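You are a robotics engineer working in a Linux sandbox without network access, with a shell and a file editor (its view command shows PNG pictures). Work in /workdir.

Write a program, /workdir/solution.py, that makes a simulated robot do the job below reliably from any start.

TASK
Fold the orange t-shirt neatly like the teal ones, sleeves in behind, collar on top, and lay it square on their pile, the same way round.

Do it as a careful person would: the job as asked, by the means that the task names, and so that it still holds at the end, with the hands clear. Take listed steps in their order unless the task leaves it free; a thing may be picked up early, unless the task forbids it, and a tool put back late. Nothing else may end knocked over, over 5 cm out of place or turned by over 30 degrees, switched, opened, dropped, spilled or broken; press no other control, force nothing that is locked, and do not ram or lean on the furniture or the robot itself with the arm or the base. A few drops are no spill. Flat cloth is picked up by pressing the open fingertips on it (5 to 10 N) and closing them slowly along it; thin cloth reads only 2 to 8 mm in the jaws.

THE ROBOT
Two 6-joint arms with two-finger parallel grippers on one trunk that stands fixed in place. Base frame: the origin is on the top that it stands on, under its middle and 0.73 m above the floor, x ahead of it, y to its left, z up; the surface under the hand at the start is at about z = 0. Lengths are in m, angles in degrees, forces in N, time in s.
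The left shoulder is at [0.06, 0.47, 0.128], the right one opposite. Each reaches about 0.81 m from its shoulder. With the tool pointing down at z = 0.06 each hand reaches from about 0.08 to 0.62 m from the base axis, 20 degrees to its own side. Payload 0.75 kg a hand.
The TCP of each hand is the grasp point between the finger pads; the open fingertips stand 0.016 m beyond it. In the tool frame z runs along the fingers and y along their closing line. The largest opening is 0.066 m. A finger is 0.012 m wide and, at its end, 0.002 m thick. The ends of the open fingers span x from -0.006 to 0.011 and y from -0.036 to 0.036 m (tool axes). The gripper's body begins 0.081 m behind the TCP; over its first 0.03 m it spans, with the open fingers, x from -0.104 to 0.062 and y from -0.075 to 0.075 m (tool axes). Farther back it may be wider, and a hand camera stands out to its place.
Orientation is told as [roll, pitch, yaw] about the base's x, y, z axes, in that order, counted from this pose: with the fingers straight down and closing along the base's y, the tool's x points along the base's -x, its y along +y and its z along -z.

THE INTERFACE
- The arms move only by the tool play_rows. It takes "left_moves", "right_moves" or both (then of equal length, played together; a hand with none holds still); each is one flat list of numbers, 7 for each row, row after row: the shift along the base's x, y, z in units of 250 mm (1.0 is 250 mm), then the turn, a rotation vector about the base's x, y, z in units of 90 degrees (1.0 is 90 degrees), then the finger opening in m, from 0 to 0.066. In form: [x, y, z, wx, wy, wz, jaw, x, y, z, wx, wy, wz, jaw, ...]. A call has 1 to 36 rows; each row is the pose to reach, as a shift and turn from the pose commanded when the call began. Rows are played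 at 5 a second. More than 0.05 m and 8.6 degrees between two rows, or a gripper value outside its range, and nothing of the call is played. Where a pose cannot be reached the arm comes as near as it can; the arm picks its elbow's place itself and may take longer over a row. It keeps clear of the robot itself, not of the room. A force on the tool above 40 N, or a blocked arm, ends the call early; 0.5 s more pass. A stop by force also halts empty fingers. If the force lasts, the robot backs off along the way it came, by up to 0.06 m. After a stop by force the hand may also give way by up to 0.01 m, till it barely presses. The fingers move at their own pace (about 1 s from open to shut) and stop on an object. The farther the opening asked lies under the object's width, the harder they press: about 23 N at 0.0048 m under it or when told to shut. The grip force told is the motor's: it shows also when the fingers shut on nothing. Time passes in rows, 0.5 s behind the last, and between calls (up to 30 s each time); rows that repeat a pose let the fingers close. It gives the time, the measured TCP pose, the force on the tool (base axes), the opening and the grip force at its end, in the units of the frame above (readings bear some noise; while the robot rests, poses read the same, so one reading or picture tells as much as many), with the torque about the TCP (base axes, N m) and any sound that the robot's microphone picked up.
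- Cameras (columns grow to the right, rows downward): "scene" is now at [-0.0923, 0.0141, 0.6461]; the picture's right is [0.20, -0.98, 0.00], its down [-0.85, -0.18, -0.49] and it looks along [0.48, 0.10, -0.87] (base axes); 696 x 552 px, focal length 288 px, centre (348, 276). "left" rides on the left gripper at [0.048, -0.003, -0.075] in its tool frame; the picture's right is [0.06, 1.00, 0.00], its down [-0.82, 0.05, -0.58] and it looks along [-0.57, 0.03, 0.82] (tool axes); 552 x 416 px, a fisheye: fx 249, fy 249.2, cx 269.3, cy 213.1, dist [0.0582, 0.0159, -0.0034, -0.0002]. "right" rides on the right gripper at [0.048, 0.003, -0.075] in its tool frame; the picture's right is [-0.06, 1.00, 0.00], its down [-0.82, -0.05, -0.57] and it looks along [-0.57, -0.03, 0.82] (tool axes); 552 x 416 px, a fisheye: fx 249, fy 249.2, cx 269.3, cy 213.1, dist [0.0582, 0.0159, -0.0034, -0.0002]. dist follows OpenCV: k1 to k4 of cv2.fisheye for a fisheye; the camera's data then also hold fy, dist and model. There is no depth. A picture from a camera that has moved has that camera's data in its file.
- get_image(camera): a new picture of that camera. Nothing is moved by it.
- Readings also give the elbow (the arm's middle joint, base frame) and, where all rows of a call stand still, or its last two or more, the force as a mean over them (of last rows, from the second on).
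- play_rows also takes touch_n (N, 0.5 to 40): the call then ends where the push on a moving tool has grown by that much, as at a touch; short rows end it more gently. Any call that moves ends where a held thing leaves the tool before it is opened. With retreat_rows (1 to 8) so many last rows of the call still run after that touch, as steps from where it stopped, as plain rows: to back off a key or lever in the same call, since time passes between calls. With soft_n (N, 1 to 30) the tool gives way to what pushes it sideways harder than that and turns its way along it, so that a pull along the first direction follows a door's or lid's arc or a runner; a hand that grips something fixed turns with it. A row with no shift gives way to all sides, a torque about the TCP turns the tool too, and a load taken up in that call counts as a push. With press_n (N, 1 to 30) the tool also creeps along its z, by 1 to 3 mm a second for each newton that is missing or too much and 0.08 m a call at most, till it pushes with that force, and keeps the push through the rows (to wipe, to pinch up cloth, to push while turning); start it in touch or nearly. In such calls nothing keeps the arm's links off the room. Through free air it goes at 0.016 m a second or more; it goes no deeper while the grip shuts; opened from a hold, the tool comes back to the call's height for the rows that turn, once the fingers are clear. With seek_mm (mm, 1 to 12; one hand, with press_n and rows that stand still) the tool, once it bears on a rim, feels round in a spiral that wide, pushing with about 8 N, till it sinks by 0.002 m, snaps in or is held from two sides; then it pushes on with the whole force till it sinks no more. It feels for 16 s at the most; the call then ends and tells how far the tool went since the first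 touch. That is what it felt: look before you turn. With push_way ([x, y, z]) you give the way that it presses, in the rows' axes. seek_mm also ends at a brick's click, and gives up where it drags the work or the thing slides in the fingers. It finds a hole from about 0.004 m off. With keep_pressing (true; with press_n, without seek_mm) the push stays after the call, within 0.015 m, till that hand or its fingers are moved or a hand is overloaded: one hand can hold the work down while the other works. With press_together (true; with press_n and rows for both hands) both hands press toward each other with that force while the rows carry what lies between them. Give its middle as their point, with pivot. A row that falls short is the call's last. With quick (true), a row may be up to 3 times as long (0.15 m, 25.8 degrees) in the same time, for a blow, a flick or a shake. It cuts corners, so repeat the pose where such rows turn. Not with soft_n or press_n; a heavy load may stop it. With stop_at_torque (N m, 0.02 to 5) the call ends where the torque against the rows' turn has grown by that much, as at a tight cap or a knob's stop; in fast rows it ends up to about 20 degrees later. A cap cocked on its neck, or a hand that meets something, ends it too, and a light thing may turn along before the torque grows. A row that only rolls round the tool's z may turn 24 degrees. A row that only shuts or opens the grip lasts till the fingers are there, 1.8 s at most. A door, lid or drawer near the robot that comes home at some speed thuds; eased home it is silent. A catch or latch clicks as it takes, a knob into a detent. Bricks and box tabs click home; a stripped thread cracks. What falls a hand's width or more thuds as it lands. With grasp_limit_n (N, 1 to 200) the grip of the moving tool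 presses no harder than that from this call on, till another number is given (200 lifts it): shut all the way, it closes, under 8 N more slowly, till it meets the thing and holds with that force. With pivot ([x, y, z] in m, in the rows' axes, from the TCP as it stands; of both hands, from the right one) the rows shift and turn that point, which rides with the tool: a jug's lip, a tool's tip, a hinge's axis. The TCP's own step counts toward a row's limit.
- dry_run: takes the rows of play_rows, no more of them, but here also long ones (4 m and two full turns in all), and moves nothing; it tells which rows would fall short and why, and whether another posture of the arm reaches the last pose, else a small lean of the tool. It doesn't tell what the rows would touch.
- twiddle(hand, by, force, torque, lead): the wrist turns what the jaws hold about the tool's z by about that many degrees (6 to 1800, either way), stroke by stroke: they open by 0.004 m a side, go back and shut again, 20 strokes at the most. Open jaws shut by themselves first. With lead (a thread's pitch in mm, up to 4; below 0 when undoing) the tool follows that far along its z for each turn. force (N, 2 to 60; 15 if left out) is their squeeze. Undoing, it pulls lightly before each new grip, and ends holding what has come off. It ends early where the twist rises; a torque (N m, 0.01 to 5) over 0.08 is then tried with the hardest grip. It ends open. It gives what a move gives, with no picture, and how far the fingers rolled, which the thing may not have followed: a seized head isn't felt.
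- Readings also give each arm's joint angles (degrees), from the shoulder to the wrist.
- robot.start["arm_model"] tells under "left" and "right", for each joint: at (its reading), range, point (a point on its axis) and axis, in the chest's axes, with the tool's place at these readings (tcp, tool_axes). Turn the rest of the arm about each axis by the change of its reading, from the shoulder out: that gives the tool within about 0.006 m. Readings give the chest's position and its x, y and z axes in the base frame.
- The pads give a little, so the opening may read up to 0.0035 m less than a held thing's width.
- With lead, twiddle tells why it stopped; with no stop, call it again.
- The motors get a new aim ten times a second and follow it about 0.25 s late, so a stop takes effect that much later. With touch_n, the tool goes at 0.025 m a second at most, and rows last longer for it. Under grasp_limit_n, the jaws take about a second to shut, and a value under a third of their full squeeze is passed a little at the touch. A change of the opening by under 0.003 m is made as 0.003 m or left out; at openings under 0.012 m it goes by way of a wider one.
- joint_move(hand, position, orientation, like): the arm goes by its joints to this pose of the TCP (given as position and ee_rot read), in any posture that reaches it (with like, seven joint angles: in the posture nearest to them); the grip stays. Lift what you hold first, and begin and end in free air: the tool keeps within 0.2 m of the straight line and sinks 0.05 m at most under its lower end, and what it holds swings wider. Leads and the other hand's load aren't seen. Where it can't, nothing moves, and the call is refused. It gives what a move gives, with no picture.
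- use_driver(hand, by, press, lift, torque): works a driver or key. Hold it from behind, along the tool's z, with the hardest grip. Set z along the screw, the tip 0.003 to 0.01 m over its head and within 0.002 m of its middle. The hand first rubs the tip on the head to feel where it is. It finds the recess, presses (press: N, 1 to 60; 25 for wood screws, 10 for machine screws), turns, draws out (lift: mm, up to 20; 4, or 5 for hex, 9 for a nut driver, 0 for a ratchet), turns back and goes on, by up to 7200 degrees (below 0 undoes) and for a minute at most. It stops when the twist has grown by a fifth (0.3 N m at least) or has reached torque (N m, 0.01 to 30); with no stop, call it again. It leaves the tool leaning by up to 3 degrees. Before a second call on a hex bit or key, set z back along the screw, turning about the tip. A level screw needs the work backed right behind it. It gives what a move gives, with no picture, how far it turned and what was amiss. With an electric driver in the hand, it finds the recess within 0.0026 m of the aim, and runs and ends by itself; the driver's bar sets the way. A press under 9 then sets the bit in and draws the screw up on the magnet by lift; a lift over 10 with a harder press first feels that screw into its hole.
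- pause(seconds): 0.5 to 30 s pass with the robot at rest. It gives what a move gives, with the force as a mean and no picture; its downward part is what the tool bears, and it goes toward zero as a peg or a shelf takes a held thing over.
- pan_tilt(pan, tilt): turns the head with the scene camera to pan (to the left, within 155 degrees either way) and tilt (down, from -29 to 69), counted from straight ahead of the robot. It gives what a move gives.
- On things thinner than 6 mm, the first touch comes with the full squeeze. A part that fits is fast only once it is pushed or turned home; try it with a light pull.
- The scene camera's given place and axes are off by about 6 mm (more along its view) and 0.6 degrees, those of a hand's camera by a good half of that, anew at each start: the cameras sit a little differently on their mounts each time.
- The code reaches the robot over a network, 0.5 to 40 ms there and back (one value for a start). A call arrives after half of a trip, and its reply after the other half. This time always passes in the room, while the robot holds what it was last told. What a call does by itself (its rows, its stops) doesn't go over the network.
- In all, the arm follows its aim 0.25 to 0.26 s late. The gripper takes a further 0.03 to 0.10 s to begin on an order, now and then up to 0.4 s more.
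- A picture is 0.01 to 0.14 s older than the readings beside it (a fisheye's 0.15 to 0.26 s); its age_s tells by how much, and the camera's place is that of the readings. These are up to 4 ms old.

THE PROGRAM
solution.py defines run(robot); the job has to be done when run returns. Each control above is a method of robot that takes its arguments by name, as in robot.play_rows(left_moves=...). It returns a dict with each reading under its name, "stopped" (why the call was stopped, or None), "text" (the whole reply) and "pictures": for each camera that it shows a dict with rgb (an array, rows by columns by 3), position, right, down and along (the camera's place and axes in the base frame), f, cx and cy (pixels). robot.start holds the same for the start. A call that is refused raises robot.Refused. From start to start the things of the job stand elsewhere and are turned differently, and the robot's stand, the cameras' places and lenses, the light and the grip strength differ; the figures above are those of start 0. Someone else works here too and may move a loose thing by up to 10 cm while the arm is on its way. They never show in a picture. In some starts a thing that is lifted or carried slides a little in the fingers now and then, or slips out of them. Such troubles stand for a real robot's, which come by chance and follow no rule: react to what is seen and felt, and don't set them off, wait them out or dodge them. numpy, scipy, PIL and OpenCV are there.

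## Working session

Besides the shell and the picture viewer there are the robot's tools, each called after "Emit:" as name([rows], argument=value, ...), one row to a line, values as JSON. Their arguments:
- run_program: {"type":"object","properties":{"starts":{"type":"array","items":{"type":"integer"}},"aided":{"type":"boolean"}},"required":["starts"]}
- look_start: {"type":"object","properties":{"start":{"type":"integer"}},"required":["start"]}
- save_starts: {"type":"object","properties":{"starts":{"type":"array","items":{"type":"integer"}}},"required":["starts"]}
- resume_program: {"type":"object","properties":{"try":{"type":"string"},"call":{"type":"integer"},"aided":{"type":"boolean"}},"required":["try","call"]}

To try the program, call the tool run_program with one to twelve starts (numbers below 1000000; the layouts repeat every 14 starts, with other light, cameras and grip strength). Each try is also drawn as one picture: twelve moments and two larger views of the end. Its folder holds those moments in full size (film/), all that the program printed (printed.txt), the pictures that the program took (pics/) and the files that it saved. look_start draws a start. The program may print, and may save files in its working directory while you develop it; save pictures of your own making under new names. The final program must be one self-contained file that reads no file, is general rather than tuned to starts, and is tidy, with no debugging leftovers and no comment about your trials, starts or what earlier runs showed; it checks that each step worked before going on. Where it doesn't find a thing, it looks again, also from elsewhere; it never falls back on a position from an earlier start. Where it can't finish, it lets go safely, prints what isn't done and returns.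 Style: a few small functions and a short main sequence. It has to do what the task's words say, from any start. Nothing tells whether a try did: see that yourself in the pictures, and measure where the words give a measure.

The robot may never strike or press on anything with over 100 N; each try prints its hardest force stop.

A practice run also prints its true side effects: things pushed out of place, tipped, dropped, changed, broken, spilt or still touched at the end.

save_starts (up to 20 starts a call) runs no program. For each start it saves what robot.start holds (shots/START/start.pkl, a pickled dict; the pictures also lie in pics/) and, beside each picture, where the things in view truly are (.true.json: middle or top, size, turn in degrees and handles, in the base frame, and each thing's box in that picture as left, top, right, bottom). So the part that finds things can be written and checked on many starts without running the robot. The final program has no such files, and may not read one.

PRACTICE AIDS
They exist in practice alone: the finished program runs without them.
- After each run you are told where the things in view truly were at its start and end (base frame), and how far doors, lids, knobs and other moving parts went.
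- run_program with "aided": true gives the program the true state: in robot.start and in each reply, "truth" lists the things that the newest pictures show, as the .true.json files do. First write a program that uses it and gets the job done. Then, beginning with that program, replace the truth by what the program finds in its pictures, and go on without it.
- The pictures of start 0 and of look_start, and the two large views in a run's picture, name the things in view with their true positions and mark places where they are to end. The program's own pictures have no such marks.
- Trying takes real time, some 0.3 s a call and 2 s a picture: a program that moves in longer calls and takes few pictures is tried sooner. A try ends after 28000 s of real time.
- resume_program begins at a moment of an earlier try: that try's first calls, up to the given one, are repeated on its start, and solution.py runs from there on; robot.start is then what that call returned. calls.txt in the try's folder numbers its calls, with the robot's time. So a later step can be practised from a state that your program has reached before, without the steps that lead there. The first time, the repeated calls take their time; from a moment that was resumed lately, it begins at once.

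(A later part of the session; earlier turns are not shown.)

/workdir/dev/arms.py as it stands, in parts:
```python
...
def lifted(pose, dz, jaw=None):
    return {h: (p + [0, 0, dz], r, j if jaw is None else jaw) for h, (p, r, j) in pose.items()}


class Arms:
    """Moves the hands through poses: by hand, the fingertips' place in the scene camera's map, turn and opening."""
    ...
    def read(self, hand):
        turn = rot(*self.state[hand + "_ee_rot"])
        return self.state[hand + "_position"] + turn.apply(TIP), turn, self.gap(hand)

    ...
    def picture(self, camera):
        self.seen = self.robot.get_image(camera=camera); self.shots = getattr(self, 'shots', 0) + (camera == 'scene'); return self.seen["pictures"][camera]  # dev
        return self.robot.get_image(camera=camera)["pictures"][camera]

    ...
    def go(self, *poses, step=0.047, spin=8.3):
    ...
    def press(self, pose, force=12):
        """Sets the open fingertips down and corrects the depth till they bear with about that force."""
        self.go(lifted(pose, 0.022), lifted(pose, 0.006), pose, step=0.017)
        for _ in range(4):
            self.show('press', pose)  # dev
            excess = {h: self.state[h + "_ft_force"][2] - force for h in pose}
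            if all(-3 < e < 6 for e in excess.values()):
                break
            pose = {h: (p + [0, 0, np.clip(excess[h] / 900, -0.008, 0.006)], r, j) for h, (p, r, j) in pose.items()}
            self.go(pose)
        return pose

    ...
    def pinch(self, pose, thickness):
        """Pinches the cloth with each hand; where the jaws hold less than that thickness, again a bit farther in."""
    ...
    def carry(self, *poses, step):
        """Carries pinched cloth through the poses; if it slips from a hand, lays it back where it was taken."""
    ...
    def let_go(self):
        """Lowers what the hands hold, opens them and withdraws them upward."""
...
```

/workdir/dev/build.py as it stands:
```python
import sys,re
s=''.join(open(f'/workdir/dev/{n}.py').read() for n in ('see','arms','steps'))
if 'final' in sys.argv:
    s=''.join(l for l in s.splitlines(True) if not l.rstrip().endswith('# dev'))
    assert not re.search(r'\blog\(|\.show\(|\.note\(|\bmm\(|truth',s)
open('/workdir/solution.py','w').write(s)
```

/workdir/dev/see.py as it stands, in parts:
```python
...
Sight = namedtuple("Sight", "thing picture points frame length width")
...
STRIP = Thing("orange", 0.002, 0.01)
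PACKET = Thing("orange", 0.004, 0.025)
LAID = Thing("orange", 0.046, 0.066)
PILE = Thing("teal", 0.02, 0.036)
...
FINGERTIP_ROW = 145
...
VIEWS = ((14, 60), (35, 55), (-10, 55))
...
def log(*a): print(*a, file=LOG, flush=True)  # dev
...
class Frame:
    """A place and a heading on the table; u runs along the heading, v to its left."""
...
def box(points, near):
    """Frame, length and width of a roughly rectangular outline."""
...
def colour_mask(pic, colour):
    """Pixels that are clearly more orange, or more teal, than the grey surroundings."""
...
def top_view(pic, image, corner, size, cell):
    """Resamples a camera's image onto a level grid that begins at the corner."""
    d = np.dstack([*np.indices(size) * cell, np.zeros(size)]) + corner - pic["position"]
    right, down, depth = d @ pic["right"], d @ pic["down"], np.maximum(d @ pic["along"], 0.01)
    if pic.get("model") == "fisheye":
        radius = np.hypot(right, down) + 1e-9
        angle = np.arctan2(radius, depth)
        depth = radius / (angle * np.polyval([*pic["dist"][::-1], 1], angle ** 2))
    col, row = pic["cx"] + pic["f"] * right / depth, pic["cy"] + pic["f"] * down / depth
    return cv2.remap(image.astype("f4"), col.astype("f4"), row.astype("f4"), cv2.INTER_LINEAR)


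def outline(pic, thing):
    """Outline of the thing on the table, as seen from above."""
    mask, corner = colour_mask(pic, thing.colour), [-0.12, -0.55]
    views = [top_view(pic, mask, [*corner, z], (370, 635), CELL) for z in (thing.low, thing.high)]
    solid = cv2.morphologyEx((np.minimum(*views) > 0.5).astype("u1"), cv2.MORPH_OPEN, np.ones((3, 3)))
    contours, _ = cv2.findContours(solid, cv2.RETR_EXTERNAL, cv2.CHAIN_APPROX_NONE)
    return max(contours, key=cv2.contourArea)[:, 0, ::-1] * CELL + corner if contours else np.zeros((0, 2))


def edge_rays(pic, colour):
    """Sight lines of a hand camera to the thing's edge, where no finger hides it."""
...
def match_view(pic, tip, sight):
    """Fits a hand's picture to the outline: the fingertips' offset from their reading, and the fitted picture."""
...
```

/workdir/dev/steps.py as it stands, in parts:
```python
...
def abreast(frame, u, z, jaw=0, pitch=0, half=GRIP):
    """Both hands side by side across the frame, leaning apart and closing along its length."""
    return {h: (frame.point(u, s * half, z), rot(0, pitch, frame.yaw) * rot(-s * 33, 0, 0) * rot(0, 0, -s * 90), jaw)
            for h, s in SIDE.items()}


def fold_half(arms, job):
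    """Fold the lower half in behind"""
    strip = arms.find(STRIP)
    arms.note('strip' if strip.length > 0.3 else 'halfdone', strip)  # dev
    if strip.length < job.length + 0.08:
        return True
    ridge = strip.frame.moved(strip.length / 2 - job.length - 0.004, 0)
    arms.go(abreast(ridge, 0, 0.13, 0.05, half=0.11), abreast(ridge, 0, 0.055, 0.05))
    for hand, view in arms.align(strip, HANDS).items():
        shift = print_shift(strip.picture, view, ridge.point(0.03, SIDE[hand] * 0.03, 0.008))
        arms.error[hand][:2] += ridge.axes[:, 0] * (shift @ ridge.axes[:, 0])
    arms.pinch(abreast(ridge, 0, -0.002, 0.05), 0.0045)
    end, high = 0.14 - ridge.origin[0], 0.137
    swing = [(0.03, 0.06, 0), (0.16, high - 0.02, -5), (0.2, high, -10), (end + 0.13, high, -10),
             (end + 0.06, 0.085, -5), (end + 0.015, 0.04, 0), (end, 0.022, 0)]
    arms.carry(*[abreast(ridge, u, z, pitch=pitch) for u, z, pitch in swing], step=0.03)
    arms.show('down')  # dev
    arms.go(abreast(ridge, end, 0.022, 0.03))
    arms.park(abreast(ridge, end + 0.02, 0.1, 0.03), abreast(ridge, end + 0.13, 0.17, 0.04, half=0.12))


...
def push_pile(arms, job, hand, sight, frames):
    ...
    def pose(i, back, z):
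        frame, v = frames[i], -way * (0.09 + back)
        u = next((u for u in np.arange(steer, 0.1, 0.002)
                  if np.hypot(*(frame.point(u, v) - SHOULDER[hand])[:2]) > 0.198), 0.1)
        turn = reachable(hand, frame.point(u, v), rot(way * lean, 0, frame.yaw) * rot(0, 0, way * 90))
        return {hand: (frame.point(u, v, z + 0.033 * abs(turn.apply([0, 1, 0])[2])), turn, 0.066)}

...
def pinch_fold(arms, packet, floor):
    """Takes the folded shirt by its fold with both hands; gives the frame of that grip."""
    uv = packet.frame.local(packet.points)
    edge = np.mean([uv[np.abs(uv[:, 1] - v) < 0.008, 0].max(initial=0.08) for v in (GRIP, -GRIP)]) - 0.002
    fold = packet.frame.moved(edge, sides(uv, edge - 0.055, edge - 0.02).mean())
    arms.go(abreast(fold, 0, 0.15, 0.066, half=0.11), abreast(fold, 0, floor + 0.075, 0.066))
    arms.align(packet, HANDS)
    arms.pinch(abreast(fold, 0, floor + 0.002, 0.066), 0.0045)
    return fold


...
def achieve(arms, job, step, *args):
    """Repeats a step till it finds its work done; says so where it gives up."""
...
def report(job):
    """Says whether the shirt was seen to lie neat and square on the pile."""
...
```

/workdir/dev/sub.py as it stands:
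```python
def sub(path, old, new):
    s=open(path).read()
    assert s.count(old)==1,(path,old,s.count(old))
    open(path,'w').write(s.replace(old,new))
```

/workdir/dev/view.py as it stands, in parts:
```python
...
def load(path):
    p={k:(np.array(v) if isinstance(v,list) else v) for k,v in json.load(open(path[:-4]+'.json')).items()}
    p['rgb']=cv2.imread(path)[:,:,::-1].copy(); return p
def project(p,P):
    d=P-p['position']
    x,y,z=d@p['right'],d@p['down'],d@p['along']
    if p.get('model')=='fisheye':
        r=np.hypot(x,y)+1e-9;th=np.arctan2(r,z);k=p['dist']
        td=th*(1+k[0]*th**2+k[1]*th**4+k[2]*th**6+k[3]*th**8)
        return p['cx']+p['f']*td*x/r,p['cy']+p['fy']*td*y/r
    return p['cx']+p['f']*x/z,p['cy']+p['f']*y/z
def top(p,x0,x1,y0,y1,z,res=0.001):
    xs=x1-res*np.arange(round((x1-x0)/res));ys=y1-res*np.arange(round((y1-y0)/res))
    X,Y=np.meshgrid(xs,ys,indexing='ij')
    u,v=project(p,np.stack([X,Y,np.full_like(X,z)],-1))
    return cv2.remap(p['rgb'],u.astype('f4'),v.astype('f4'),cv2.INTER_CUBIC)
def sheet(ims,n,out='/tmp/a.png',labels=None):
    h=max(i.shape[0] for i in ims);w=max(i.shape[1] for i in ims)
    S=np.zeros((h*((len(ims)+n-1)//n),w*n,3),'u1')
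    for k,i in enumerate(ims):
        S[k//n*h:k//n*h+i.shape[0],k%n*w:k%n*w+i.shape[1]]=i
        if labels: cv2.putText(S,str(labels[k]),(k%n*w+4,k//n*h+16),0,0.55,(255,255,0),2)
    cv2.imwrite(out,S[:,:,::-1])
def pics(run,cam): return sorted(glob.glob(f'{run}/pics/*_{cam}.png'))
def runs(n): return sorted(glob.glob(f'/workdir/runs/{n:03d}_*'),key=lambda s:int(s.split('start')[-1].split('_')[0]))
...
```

View /tmp/a.png

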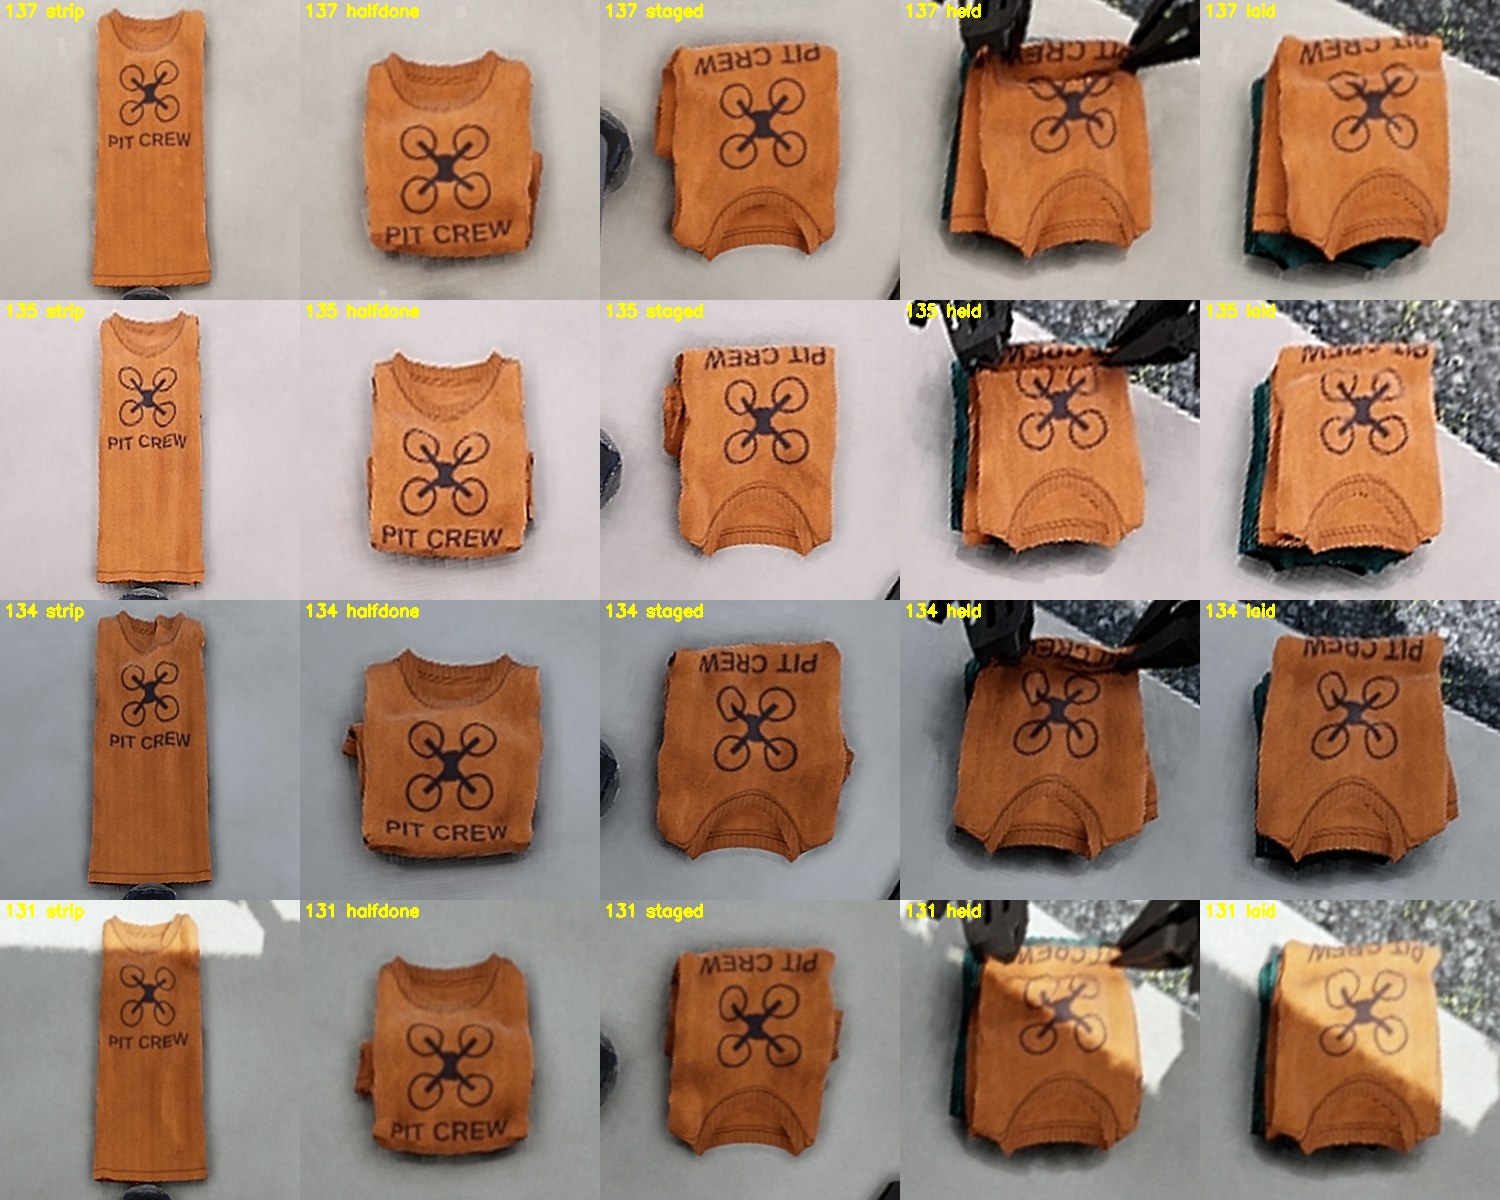

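```bash
cd /workdir && for n in 033 025 023; do for f in runs/${n}_*/log.txt; do echo -n "$(echo $f | sed 's/.*start//;s/\/.*//') "; grep "^see work" $f | tail -1 | cut -d' ' -f5-7 | tr '\n' ' '; grep "^laid t" $f | sed 's/laid t=[0-9.]* //;s/aim=\[[^]]*\] //;s/ gap.*//' | tr '\n' ' '; echo; done; done; cat dev/ik.py
```

```text
131 [386, 6] 32.3 l tip=[418, 82, 75] rot=[-6.9, -33.1, -54.7] F=[1.0, -1.5, 3.4] r tip=[487, -4, 69] rot=[-10.8, -37.0, 129.3] F=[2.3, 1.6, 3.4] 
132 [395, 11] 33.9 l tip=[404, 92, 73] rot=[-6.8, -33.4, -53.1] F=[2.4, -1.8, 2.9] r tip=[467, -10, 72] rot=[-4.2, -35.9, 126.9] F=[0.4, 1.7, 2.5] 
133 [380, 4] 30.8 l tip=[412, 69, 73] rot=[-6.8, -33.1, -56.3] F=[1.9, -1.1, 1.9] r tip=[466, -10, 63] rot=[-2.1, -36.3, 122.2] F=[-12.6, -7.8, 0.3] 
134 [390, -4] 32.4 l tip=[421, 72, 74] rot=[-7.1, -33.1, -54.7] F=[0.8, -1.3, 3.0] r tip=[482, -18, 66] rot=[-5.4, -36.0, 126.3] F=[-12.6, -8.9, -0.6] 
135 [401, 3] 33.5 l tip=[434, 87, 72] rot=[-6.8, -33.1, -53.5] F=[0.8, -1.3, 3.1] r tip=[491, -10, 66] rot=[-11.7, -36.3, 131.4] F=[-11.6, -7.7, -0.1] 
136 [386, 16] 31.7 l tip=[419, 97, 71] rot=[-7.2, -32.8, -55.1] F=[-1.7, 1.0, 2.3] r tip=[474, 1, 69] rot=[-7.2, -36.8, 126.8] F=[-2.5, -1.9, 1.8] 
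137 [366, -26] 26.4 l tip=[395, 47, 70] rot=[-7.0, -33.0, -60.7] F=[-3.3, 2.5, 1.2] r tip=[444, -48, 68] rot=[7.7, -33.2, 112.8] F=[-11.9, -7.8, -0.1] 
138 [379, -6] 31.0 l tip=[408, 83, 74] rot=[-7.1, -33.3, -55.7] F=[0.9, -2.2, 2.7] r tip=[459, -23, 68] rot=[2.6, -34.7, 120.4] F=[-10.7, -7.7, 0.0] 
139 [391, -19] 29.3 l tip=[428, 66, 70] rot=[-7.3, -32.4, -57.4] F=[-3.7, 3.3, 0.5] r tip=[472, -33, 68] rot=[3.2, -34.8, 118.1] F=[-9.9, -6.0, 0.1] 
141 [373, -13] 25.2 l tip=[425, 88, 69] rot=[-7.7, -32.3, -61.5] F=[-5.9, 3.7, 0.3] r tip=[472, -43, 66] rot=[6.9, -33.3, 112.1] F=[-14.5, -8.5, -1.7] 
142 [391, -3] 34.9 l tip=[410, 74, 73] rot=[-6.6, -33.3, -52.5] F=[0.9, -1.9, 4.3] r tip=[468, -10, 66] rot=[-5.5, -36.0, 128.9] F=[-1.9, -0.2, 2.3] 
144 [366, -6] 32.4 l tip=[401, 74, 76] rot=[-7.1, -33.3, -54.5] F=[0.5, -1.8, 2.4] r tip=[462, -14, 64] rot=[-1.3, -35.6, 123.9] F=[-10.8, -7.4, 1.3] 
117 [383, 6] 31.9 l tip=[407, 95, 75] rot=[-6.7, -27.2, -55.5] F=[1.2, -0.9, 3.0] r tip=[486, -18, 65] rot=[-6.7, -30.4, 126.0] F=[1.5, 1.9, 2.5] 
118 [388, 21] 33.3 l tip=[411, 110, 74] rot=[-6.5, -27.1, -54.3] F=[1.6, -1.3, 3.4] r tip=[480, -21, 66] rot=[-6.1, -30.1, 127.0] F=[-11.6, -7.9, -0.8] 
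122 [393, 6] 32.9 l tip=[403, 92, 73] rot=[-6.4, -27.0, -54.7] F=[0.4, -0.9, 2.5] r tip=[471, -25, 66] rot=[-2.3, -29.5, 124.6] F=[-10.8, -7.1, 1.0] 
125 [399, -15] 31.1 l tip=[421, 76, 72] rot=[-6.7, -27.0, -56.4] F=[1.3, -2.6, 3.8] r tip=[475, -22, 67] rot=[-2.6, -29.9, 123.1] F=[0.9, 0.6, 3.2] 
127 [388, -19] 27.7 l tip=[420, 85, 69] rot=[-6.9, -26.3, -59.7] F=[-4.2, 4.0, 0.3] r tip=[470, -44, 67] rot=[4.6, -28.5, 116.4] F=[-13.3, -8.6, -0.7] 
103 [385, 13] 33.0 l tip=[414, 93, 73] rot=[-6.5, -27.2, -54.7] F=[0.5, -2.6, 3.5] r tip=[488, -12, 67] rot=[-9.2, -31.0, 128.3] F=[-12.1, -8.0, 0.0] 
104 [397, 4] 33.7 l tip=[406, 95, 74] rot=[-6.4, -27.3, -54.2] F=[1.6, -3.0, 3.1] r tip=[478, -31, 69] rot=[-3.8, -29.5, 126.0] F=[0.3, 1.2, 2.6] 
106 [382, -23] 31.6 l tip=[412, 59, 72] rot=[-6.5, -27.2, -55.9] F=[1.3, -1.2, 3.4] r tip=[480, -58, 69] rot=[2.7, -28.6, 121.0] F=[-12.5, -8.1, -0.7] 
107 [395, -12] 32.6 l tip=[411, 78, 73] rot=[-6.3, -27.1, -55.2] F=[0.8, -1.1, 3.1] r tip=[482, -24, 65] rot=[-4.8, -30.2, 125.6] F=[-12.2, -8.9, -1.1] 
109 [371, -6] 26.8 l tip=[397, 76, 72] rot=[-6.9, -26.7, -60.8] F=[-3.4, 1.8, 2.0] r tip=[454, -28, 69] rot=[5.5, -27.9, 114.9] F=[-13.5, -11.4, -1.2] 
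110 [389, 1] 32.6 l tip=[411, 93, 73] rot=[-6.7, -26.9, -54.9] F=[0.4, -1.4, 2.2] r tip=[480, -28, 68] rot=[-3.7, -30.0, 125.0] F=[-12.0, -8.3, -0.6] 
111 [386, -12] 29.1 l tip=[413, 86, 71] rot=[-6.7, -26.5, -58.6] F=[-3.5, 2.2, 0.6] r tip=[475, -40, 66] rot=[2.1, -29.2, 118.7] F=[-11.7, -8.8, -1.0] 
112 [387, 15] 31.7 l tip=[409, 95, 73] rot=[-6.6, -27.0, -55.7] F=[0.1, -1.9, 2.7] r tip=[482, -3, 62] rot=[-8.5, -31.3, 126.5] F=[-9.3, -4.9, 0.0] 
113 [384, -32] 26.7 l tip=[427, 64, 70] rot=[-6.7, -26.6, -60.8] F=[-3.6, 1.8, 0.9] r tip=[474, -54, 68] rot=[5.3, -28.2, 114.9] F=[-14.3, -8.0, -1.7] 
114 [391, 21] 33.4 l tip=[396, 108, 75] rot=[-6.7, -27.2, -54.1] F=[0.5, -1.3, 3.8] r tip=[476, -4, 71] rot=[-7.6, -30.8, 127.8] F=[2.1, 3.2, 2.3] 
115 [386, 26] 31.2 l tip=[398, 107, 74] rot=[-6.7, -27.5, -56.4] F=[0.7, -0.5, 4.0] r tip=[472, 8, 64] rot=[-7.8, -31.4, 125.9] F=[-0.4, 0.1, 1.6] 
116 [372, -1] 32.6 l tip=[386, 91, 76] rot=[-7.0, -27.1, -54.8] F=[-0.5, -1.3, 2.9] r tip=[469, -36, 64] rot=[0.1, -28.9, 123.0] F=[-10.4, -5.8, -0.6] 
import numpy as np
from scipy.spatial.transform import Rotation as Rot
def rot(r,p,y): return Rot.from_euler('xyz',[r,p,y],degrees=True)
def ik(h,tcp,R):
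    s=1 if h=='left' else -1
    d=np.array(tcp)+R.apply([0,0,0.2])-[0.06,0.47*s,0.128]; L=np.linalg.norm(d)
    az=np.degrees(np.arctan2(d[1],d[0])); el=np.degrees(np.arcsin(d[2]/L))
    a=np.degrees(np.arccos(np.clip((L*L+0.3**2-0.3059**2)/(2*L*0.3),-1,1)))
    b=np.degrees(np.arccos(np.clip((L*L+0.3059**2-0.3**2)/(2*L*0.3059),-1,1)))
    F=rot(0,-(el-a),az)
    T=F.inv()*R*rot(0,90,0)
    q5,q6,q7=T.as_euler('XYX',degrees=True)
    return dict(L=L,q1=-s*az,q2=el+b,q4=a+b,q5=q5,q6=q6,q7=q7)
if __name__=='__main__':
    print(ik('left',[0.3346,0.116,0.2064],rot(.6,.5,0)));print(ik('right',[0.3375,-0.1083,0.2066],rot(-.6,.5,0)))
    for x,z,p in ((0.45,.18,-25),(0.32,.16,-25),(0.24,.11,-20),(0.14,.05,-10)):
        for y in (90,-90): print(x,y,{k:round(v,2) for k,v in ik('left',[x,0.06,z],rot(0,p,0)*rot(-18,0,0)*rot(0,0,y)).items()})
```

```bash
cd /workdir && cat > dev/u4.py <<'E'
import sys,re; sys.path.insert(0,'/workdir/dev')
from view import *
ims=[];lab=[]
which=int(sys.argv[2])
for r in runs(int(sys.argv[1])):
    L=open(r+'/log.txt').read(); s=r.split('start')[-1]
    n=int(re.search(r'pic %s (\d+)'%('staged' if which else 'strip'),L)[1]); sc=pics(r,'scene')[n]
    for h in ('left','right'):
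        p=load([p for p in pics(r,h) if p>sc][1]); im=p['rgb'][40:240,90:450]
        ims.append(im); lab.append(s+h[0])
sheet(ims,4,labels=lab)
E
python3 dev/u4.py 33 1
```

```text
(no output)
```

View /tmp/a.png

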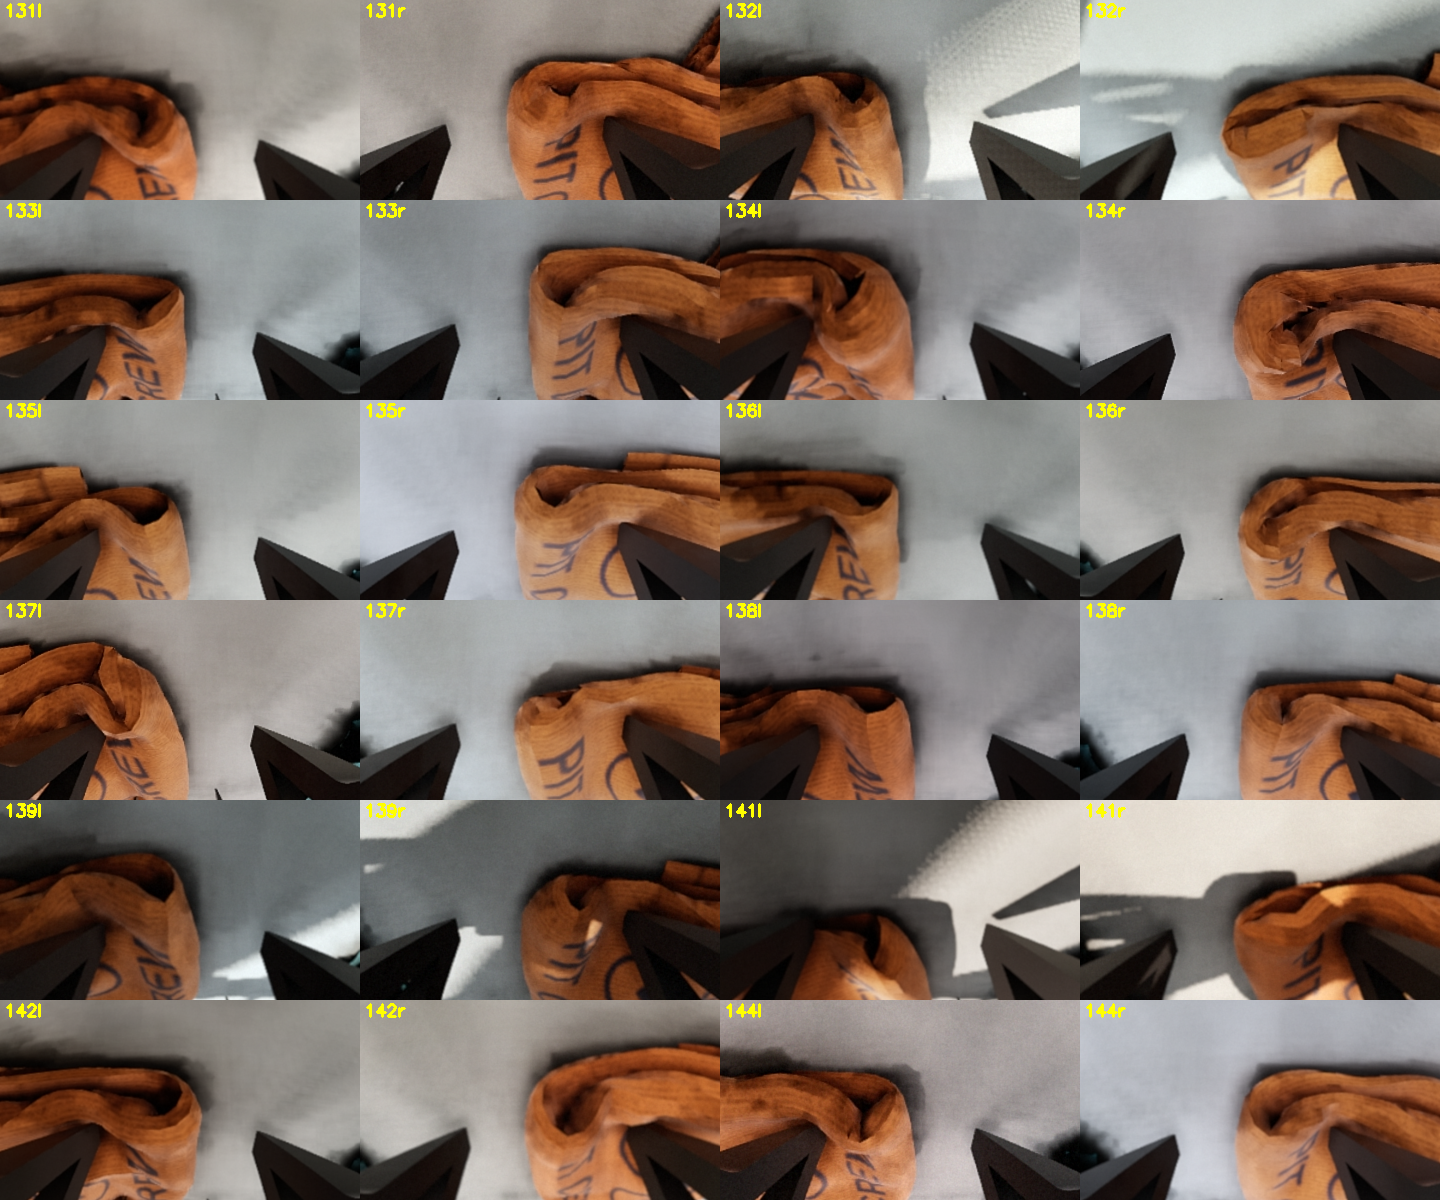

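```bash
cd /workdir && grep -A9 "see staged" runs/033_start141/log.txt | grep -v truth | cut -c1-200; cat > dev/u5.py <<'E'
import sys,re; sys.path.insert(0,'/workdir/dev')
from view import *
import see
from see import *
def tipof(p):
    # tool axes from the camera's axes
    return None
def case(r,tag,h,thing,k=0):
    L=open(r+'/log.txt').read()
    n=int(re.search(rf'pic {tag} (\d+)',L)[1]); sc=pics(r,'scene')[n]; S=load(sc)
    p=load([p for p in pics(r,h) if p>sc][k])
    pts=outline(S,thing); sight=Sight(thing,S,pts,*box(pts,0))
    s=1 if h=='left' else -1
    C=np.array([[0.06*s,1,0],[-0.82,0.05*s,-0.58],[-0.57,0.03*s,0.82]]); W=np.array([p['right'],p['down'],p['along']])
    R=Rot.align_vectors(W,C)[0]; tip=p['position']+R.apply([-0.048,0.003*s,0.075+0.016])
    return S,p,sight,tip
def draw(S,p,sight,tip):
    fit=match_view(p,tip,sight); z=(sight.thing.low+sight.thing.high)/2
    rays=edge_rays(p,sight.thing.colour); im=p['rgb'].copy()
    u,v=project(p,p['position']+rays)
    for a,b in zip(u,v): cv2.circle(im,(int(a),int(b)),1,(0,255,0),-1)
    for q,c in ((p,(255,255,255)),)+(((fit[1],(0,0,255)),) if fit else ()):
        u,v=project(q,np.c_[sight.points,np.full(len(sight.points),z)][::3])
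        for a,b in zip(u,v): cv2.circle(im,(int(a),int(b)),1,c,-1)
    print(None if not fit else np.round(fit[0]*1e3))
    return im
if __name__=='__main__':
    ims=[]
    for r,tag,h,th in (('141','staged','left',PACKET),('141','staged','right',PACKET),('137','staged','right',PACKET),('135','back','right',LAID),('135','mid','left',LAID),('131','back','right',LAID)):
        ims.append(draw(*case('/workdir/runs/033_start'+r,tag,h,th)))
    sheet(ims,3)
E
python3 dev/u5.py
```

```text
see staged orange 94.2 [120, -146] 32.9 [225, 169] fill 0.93 collar -9
   pic staged 20
  align hand [-14.6 -29.6  -0. ] [ 2.8  2.6 -8.6] [1.2 2.2] 213
  align hand [-18.9   8.3  -3.7] [-7.4  1.9 -1.9] [1.  2.1] 148
  astray 0 328 []
press t=101.2 l tip=[197, -11, 11] aim=[198, -12, 2] rot=[-0.9, -33.4, -57.2] F=[0.3, -1.6, 3.2] gap=0.0636 gf=0.0
press t=101.2 r tip=[254, -133, 12] aim=[255, -132, 2] rot=[1.5, -33.9, 122.6] F=[0.9, -0.6, 5.9] gap=0.0659 gf=0.1
[-15. -30.]
[-19.   8.]
[4. 4.]
None
None
[21. -9.]
```

View /tmp/a.png

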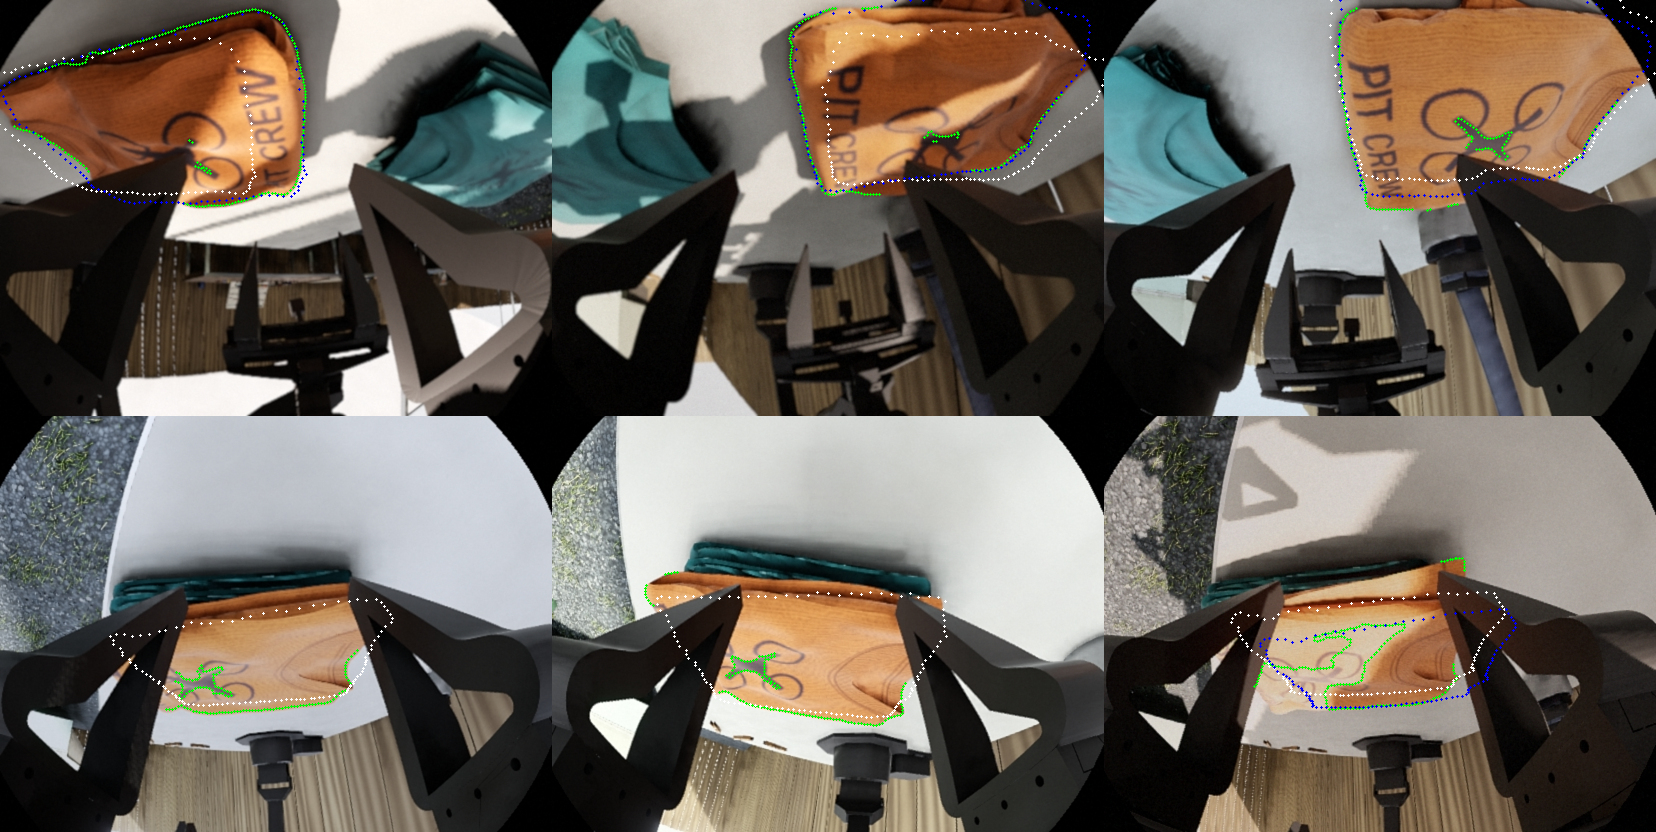

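```bash
cd /workdir && cat > dev/u6.py <<'E'
import sys,re; sys.path.insert(0,'/workdir/dev')
from u5 import *
import u5
old=see.edge_rays
def new(pic, colour):
    mask = colour_mask(pic, colour)
    if not mask.any():
        return np.zeros((0, 3))
    light, (row, col) = cv2.GaussianBlur(pic["rgb"].max(-1), (0, 0), 1), np.indices(mask.shape)
    beside = (np.abs(col - pic["cx"]) > 50) | (row > pic["cy"])
    fingers = (light < 0.45 * np.percentile(light[mask], 70)) & (row > FINGERTIP_ROW) & beside
    rim = np.hypot(col - pic["cx"], row - pic["cy"]) > 1.12 * pic["f"]
    hidden = np.pad((fingers | rim)[2:-2, 2:-2], 2, constant_values=True)
    solid = cv2.morphologyEx((mask & ~hidden).astype("u1"), cv2.MORPH_OPEN, np.ones((5, 5)))
    solid = cv2.morphologyEx(solid, cv2.MORPH_CLOSE, np.ones((K, K))) & ~hidden
    contours, _ = cv2.findContours(solid.astype("u1"), cv2.RETR_EXTERNAL, cv2.CHAIN_APPROX_NONE)
    col, row = np.vstack([np.zeros((0, 2), int)] + [c[::3, 0] for c in contours if cv2.contourArea(c) > 1500]).T
    free = cv2.dilate(hidden.astype("u1"), np.ones((13, 13)))[row, col] == 0
    x, y = (col[free] - pic["cx"]) / pic["f"], (row[free] - pic["cy"]) / pic["fy"]
    radius = angle = np.hypot(x, y) + 1e-9
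    for _ in range(8):
        angle = radius / np.polyval([*pic["dist"][::-1], 1], angle ** 2)
    local = np.c_[x / radius * np.sin(angle), y / radius * np.sin(angle), np.cos(angle)]
    rays = local @ np.array([pic["right"], pic["down"], pic["along"]])
    return rays[rays[:, 2] < -0.25]
K=19
if __name__=='__main__':
  ims=[]
  for r in runs(33)+runs(25):
    out=[]
    for tag,h,th in (('back','right',LAID),('mid','left',LAID),('push','left',PILE),('staged','left',PACKET),('staged','right',PACKET),('strip','left',STRIP),('strip','right',STRIP)):
        try: c=case(r,tag,h,th)
        except Exception: out.append('-'); continue
        res=[]
        for f in (old,new):
            see.edge_rays=f; fit=match_view(c[1],c[3],c[2]); res.append('None' if not fit else '%d,%d'%tuple(np.round(fit[0]*1e3)))
        out.append('>'.join(res).ljust(15))
    print(r[-3:],' '.join(out))
  u5.edge_rays=see.edge_rays=new
  for r,tag,h,th in (('135','back','right',LAID),('135','mid','left',LAID),('131','back','right',LAID),('137','staged','right',PACKET),('141','mid','left',LAID),('141','push','left',PILE)):
        ims.append(draw(*case('/workdir/runs/033_start'+r,tag,h,th)))
  sheet(ims,3)
E
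cd /tmp && python3 /workdir/dev/u6.py
```

```text
131 21,-9>-13,27    -8,-8>-1,5      -9,-7>-10,-24   0,-2>1,-2       -17,-2>-18,-1   4,2>2,2         0,-1>0,-2      
132 -13,12>-13,13   -6,0>-3,8       10,-5>11,-25    22,-7>22,-7     13,14>13,13     4,-6>7,-3       3,3>6,3        
133 12,-10>-11,15   -16,11>-12,15   -14,-3>-16,-10  2,7>2,7         -4,2>-4,1       -1,14>-1,14     -2,6>-3,6      
134 -23,10>-23,10   -7,13>-7,13     -12,2>-13,-12   3,-1>2,-1       -8,6>-8,5       1,1>-1,2        0,3>-2,3       
135 None>-21,10     None>-11,11     -14,2>-18,-11   -2,-9>-2,-10    -7,4>-8,4       1,-1>0,-1       -1,4>-1,4      
136 -11,12>-9,10    -7,14>-5,12     2,-15>3,-13     2,-6>8,0        -1,5>-1,6       4,5>3,5         7,0>7,0        
137 -9,19>-5,14     -4,20>1,18      -12,2>-12,-5    11,0>11,0       4,4>11,-10      0,4>1,4         2,-4>2,-4      
138 -7,-8>-14,6     -7,10>-5,10     -7,-6>-11,-12   4,-16>6,-17     2,5>1,4         1,-5>1,-5       -2,1>-2,1      
139 0,-1>-6,10      2,10>-1,9       -14,7>-13,-3    -4,-9>-3,-9     3,-1>4,0        7,1>6,1         1,4>0,4        
141 -19,4>-19,10    -4,-1>-3,-1     -12,-3>-12,-9   -15,-30>-15,-30 -19,8>-18,8     -1,-14>-1,-14   1,9>-2,9       
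142 -19,19>-19,17   -11,12>-8,12    10,16>-6,-10    11,-1>12,-1     7,2>7,3         8,6>4,5         6,2>6,2        
144 -17,-18>-18,-1  -11,12>-12,12   -2,-5>-6,-7     0,-3>0,-3       -11,0>-12,0     0,4>0,4         -3,-9>-2,-9    
117 -18,-5>-15,6    -7,9>-3,6       -2,-8>-4,-21    5,-6>6,-6       -13,8>-14,8     0,-2>0,-2       -2,8>-2,8      
118 -25,17>-22,16   -11,-8>-8,8     6,-8>5,-19      3,-7>3,-7       -5,24>-6,25     2,-4>1,-4       1,8>1,7        
122 14,7>5,11       6,13>6,12       22,-4>11,-15    20,-1>22,-1     15,15>15,16     5,0>5,0         8,2>8,3        
125 6,-6>-2,5       None>1,10       -5,6>-12,-7     9,-7>9,-8       15,-12>15,-12   8,-1>7,-1       6,-1>4,-1      
127 -15,10>-9,10    6,1>3,1         -11,1>-4,-12    0,-23>0,-23     2,0>2,1         5,-13>6,-13     2,-3>2,-3      
[-21.  10.]
[-11.  11.]
[-13.  27.]
[ 11. -10.]
[-3. -1.]
[-12.  -9.]
```

View /tmp/a.png

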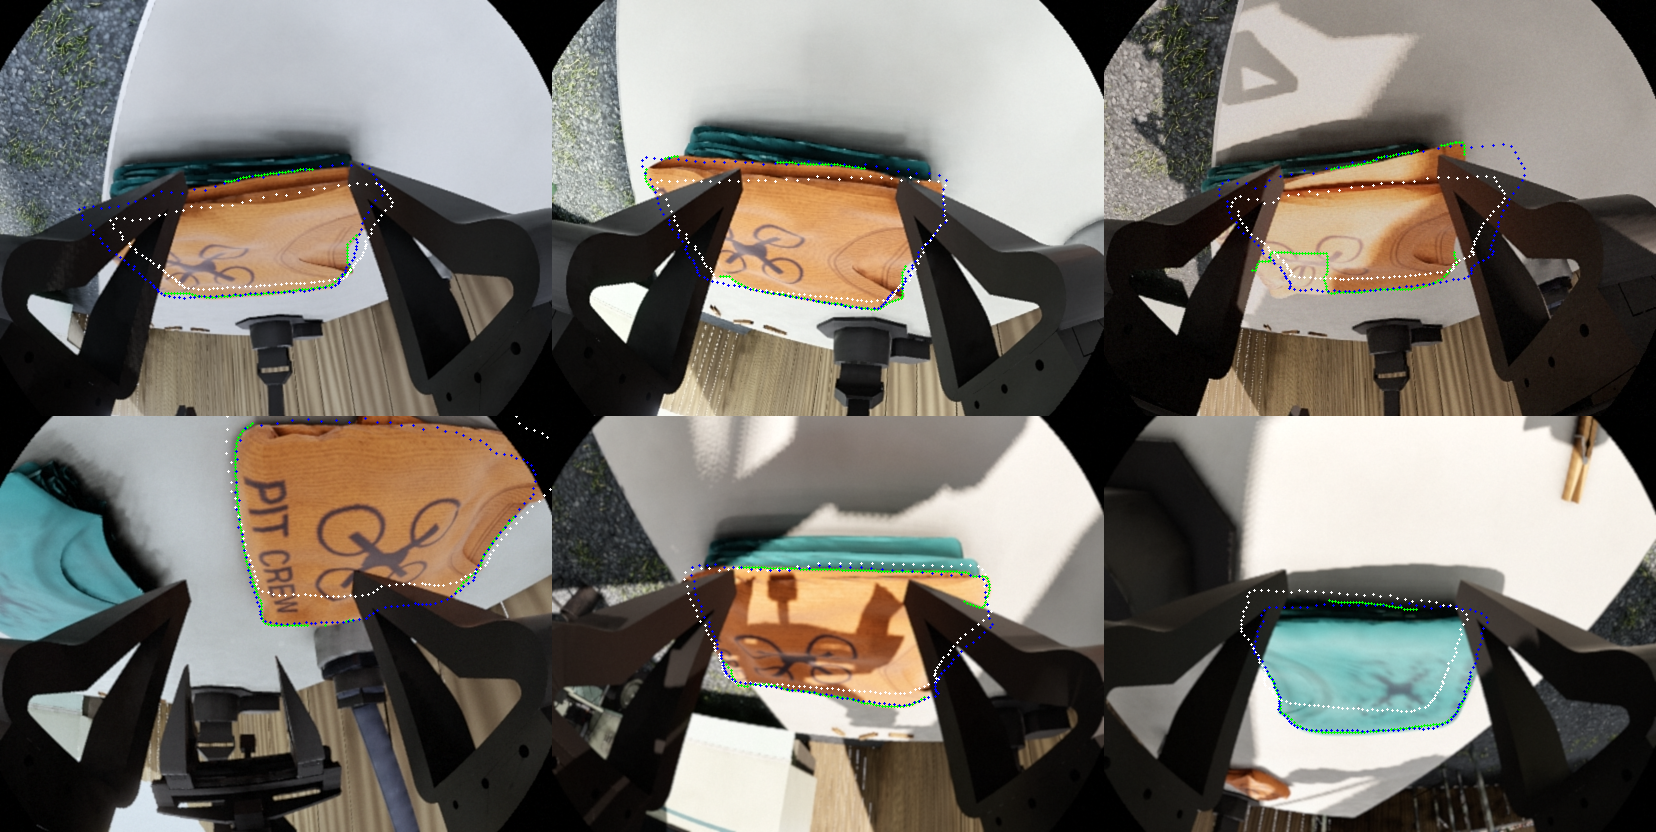

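```bash
cd /workdir && for n in see arms steps; do cp dev/$n.py dev/${n}_033.py; done && python3 - <<'E'
import sys; sys.path.insert(0,'dev')
from sub import sub
sub('dev/see.py','''    fingers = (light < 0.45 * np.percentile(light[mask], 70)) & (row > FINGERTIP_ROW)
''','''    between_tips = (np.abs(col - pic["cx"]) < 50) & (row < pic["cy"])
    fingers = (light < 0.45 * np.percentile(light[mask], 70)) & (row > FINGERTIP_ROW) & ~between_tips
''')
sub('dev/see.py','''    contours, _ = cv2.findContours(solid, cv2.RETR_EXTERNAL, cv2.CHAIN_APPROX_NONE)
    col, row =''','''    solid = cv2.morphologyEx(solid, cv2.MORPH_CLOSE, np.ones((19, 19))) & ~hidden
    contours, _ = cv2.findContours(solid, cv2.RETR_EXTERNAL, cv2.CHAIN_APPROX_NONE)
    col, row =''')
sub('dev/arms.py','self.go(lifted(pose, 0.022), lifted(pose, 0.006), pose, step=0.017)','self.go(*[lifted(pose, dz) for dz in (0.06, 0.022, 0.006, 0)], step=0.017)')
sub('dev/steps.py','abreast(ridge, 0, 0.055, 0.05))','abreast(ridge, 0, 0.055, 0.05, half=0.06))')
sub('dev/steps.py','abreast(fold, 0, floor + 0.075, 0.066))','abreast(fold, 0, floor + 0.072, 0.066, half=0.065))')
sub('dev/steps.py','-way * (0.09 + back)','-way * (0.084 + back)')
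E
cat > dev/inject.py <<'E'


def run(robot):
    """Test of the recovery from a slip, begun at a pinch."""
    arms = Arms(robot)
    arms.view = VIEWS[0]
    job = SimpleNamespace(pile=Frame(PILE_AT[:2], PILE_AT[2]), heading=30, home=None, laid=None, length=0.211, width=0.172, body=0.331)
    arms.aim = {h: (p, r, 0) for h, (p, r, _) in arms.aim.items()}
    here = dict(arms.aim)
    try:
        arms.carry(lifted(here, 0.04), lifted(here, 0.075), step=0.025)
        print("no slip")
    except Trouble as t:
        print("slip:", t)
        arms.picture("scene")
    arms.let_go()
    achieve(arms, job, lay_on_pile)
    report(job)
E
python3 dev/build.py && timeout 500 python3 dev/fake.py 2 2>&1 | cut -c1-330 | tail -3; python3 - <<'E'
import sys; sys.path.insert(0,'/workdir/dev')
from view import *
import see
p=load('/workdir/runs/024_start118/pics/066_scene.png'); f,L,W=see.box(see.outline(p,see.PILE),15); print(f.origin,f.yaw,L,W)
open('/workdir/solution.py','a').write(open('/workdir/dev/inject.py').read()+f'\nPILE_AT={[*map(float,f.origin),float(f.yaw)]}\n')
E
```

```text
  home [-17, 0, 0] clearance 16
The shirt lies folded on the pile
2 130
[0.38229547 0.02113554] 33.42707147156631 0.2097252142975356 0.17924011414635416
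```

Emit:
resume_program(try="runs/024_start118", call=73, aided=true)

```text
start 118: the program ran to its end; ended at 144 s after 31 calls; force stops 0; side effects: crew pile was pushed out of place; picture: runs/034_start118/film.png
truly, at the start (base frame, m): orange t-shirt middle [0.291, 0.0, 0.002], its own corners (two of the hem, then the upper outer ends) [[0.054, 0.159, 0.002], [0.065, -0.174, 0.002], [0.415, -0.248, 0.003], [0.397, 0.256, 0.003]], the middle of its top edge [0.494, 0.007, 0.002], 100% lying open; folded teal t-shirt middle [0.298, 0.426, 0.031], turned 104.0 degrees; folded teal t-shirt middle [0.299, 0.417, 0.01], turned 101.0 degrees
truly, at the end (base frame, m): orange t-shirt middle [0.411, 0.024, 0.053], its own corners (two of the hem, then the upper outer ends) [[0.342, -0.035, 0.052], [0.328, -0.003, 0.051], [0.405, -0.056, 0.053], [0.343, 0.028, 0.051]], the middle of its top edge [0.331, -0.053, 0.043], 28% lying open; folded teal t-shirt middle [0.391, 0.015, 0.031], turned 123.0 degrees; folded teal t-shirt middle [0.39, 0.024, 0.01], turned 123.0 degrees
slip: stopped in row 4 (left hand): the held thing left the tool; the commanded pose is now the measured one
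The shirt lies folded on the pile
```

```bash
cd /workdir && grep -v "truth teal\|pic \|^press" runs/034_start118/log.txt | cut -c1-200; python3 - <<'E'
import sys; sys.path.insert(0,'/workdir/dev')
from view import *
P=pics('runs/034_start118','scene')
ims=[top(load(f),0.0,0.56,-0.35,0.25,0.03,0.0014) for f in (P[0],P[1],P[-3],P[-1])]
ims.append(load(pics('runs/034_start118','left')[-1])['rgb'][:400,60:490])
sheet(ims,3)
E
```

```text
   !! 109.1 stopped in row 4 (left hand): the held thing left the tool; the commanded pose is now the measured one ['stopped in row 4 (left hand): the held thing left the tool; the commanded pose is n
see staged orange 115.9 [150, -126] 28.5 [235, 171] fill 0.911 collar -11
   truth orange [170, -124, 15] corners [[221, -13, 18], [30, -124, 17], [111, -265, 13], [275, -163, 33]] own [[189, -121, 1], [179, -97, 1], [143, -199, 5], [106, -98, 1]] neck [62, -191, 2] top 0.0
  align hand [ 4.3 -7.3  2.6] [ 1.8  6.4 -2. ] [1.2 2.1] 189
  align hand [-2.3 24.3  1.1] [-3.4  2.   0.3] [1.7 3. ] 153
  astray 0 349 []
shut t=126.5 l tip=[217, -29, 4] aim=[218, -24, -2] rot=[-1.0, -34.4, -61.1] F=[0.7, -3.9, 3.8] gap=0.0055 gf=3.3
shut t=126.5 r tip=[271, -138, 7] aim=[272, -142, 4] rot=[-0.2, -33.8, 117.7] F=[0.6, 1.6, 5.6] gap=0.0067 gf=21.6
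laid t=130.9 l tip=[411, 99, 76] aim=[413, 104, 67] rot=[-6.5, -33.6, -53.3] F=[0.7, -2.0, 4.1] gap=0.0055 gf=2.6
laid t=130.9 r tip=[471, -10, 63] aim=[473, -9, 67] rot=[-6.0, -35.7, 126.9] F=[-11.1, -7.8, 0.2] gap=0.0065 gf=20.3
see held orange 130.9 [359, -5] 24.4 [234, 180] fill 0.865 collar 11
   truth orange [378, -6, 56] corners [[407, 108, 82], [247, -10, 55], [347, -143, 43], [491, -36, 54]] own [[304, -57, 52], [294, -24, 51], [364, -84, 53], [312, 6, 51]] neck [293, -74, 41] top 0.097
  offset [-34, -8, -5283]
see held orange 132.2 [377, 8] 33.5 [223, 182] fill 0.867 collar 10
   truth orange [400, 10, 54] corners [[413, 132, 64], [271, -11, 60], [388, -129, 44], [516, -5, 54]] own [[334, -50, 52], [319, -19, 51], [397, -69, 54], [333, 13, 51]] neck [323, -69, 45] top 0.087
  offset [-12, -8, 2978]
see laid orange 139.7 [390, 23] 35.7 [229, 178] fill 0.897 collar 0
   truth orange [411, 24, 53] corners [[441, 153, 57], [281, 6, 59], [393, -116, 43], [536, 22, 64]] own [[342, -35, 52], [328, -3, 51], [405, -56, 53], [343, 28, 51]] neck [331, -53, 43] top 0.073
  laid [8, -2, 2271]
```

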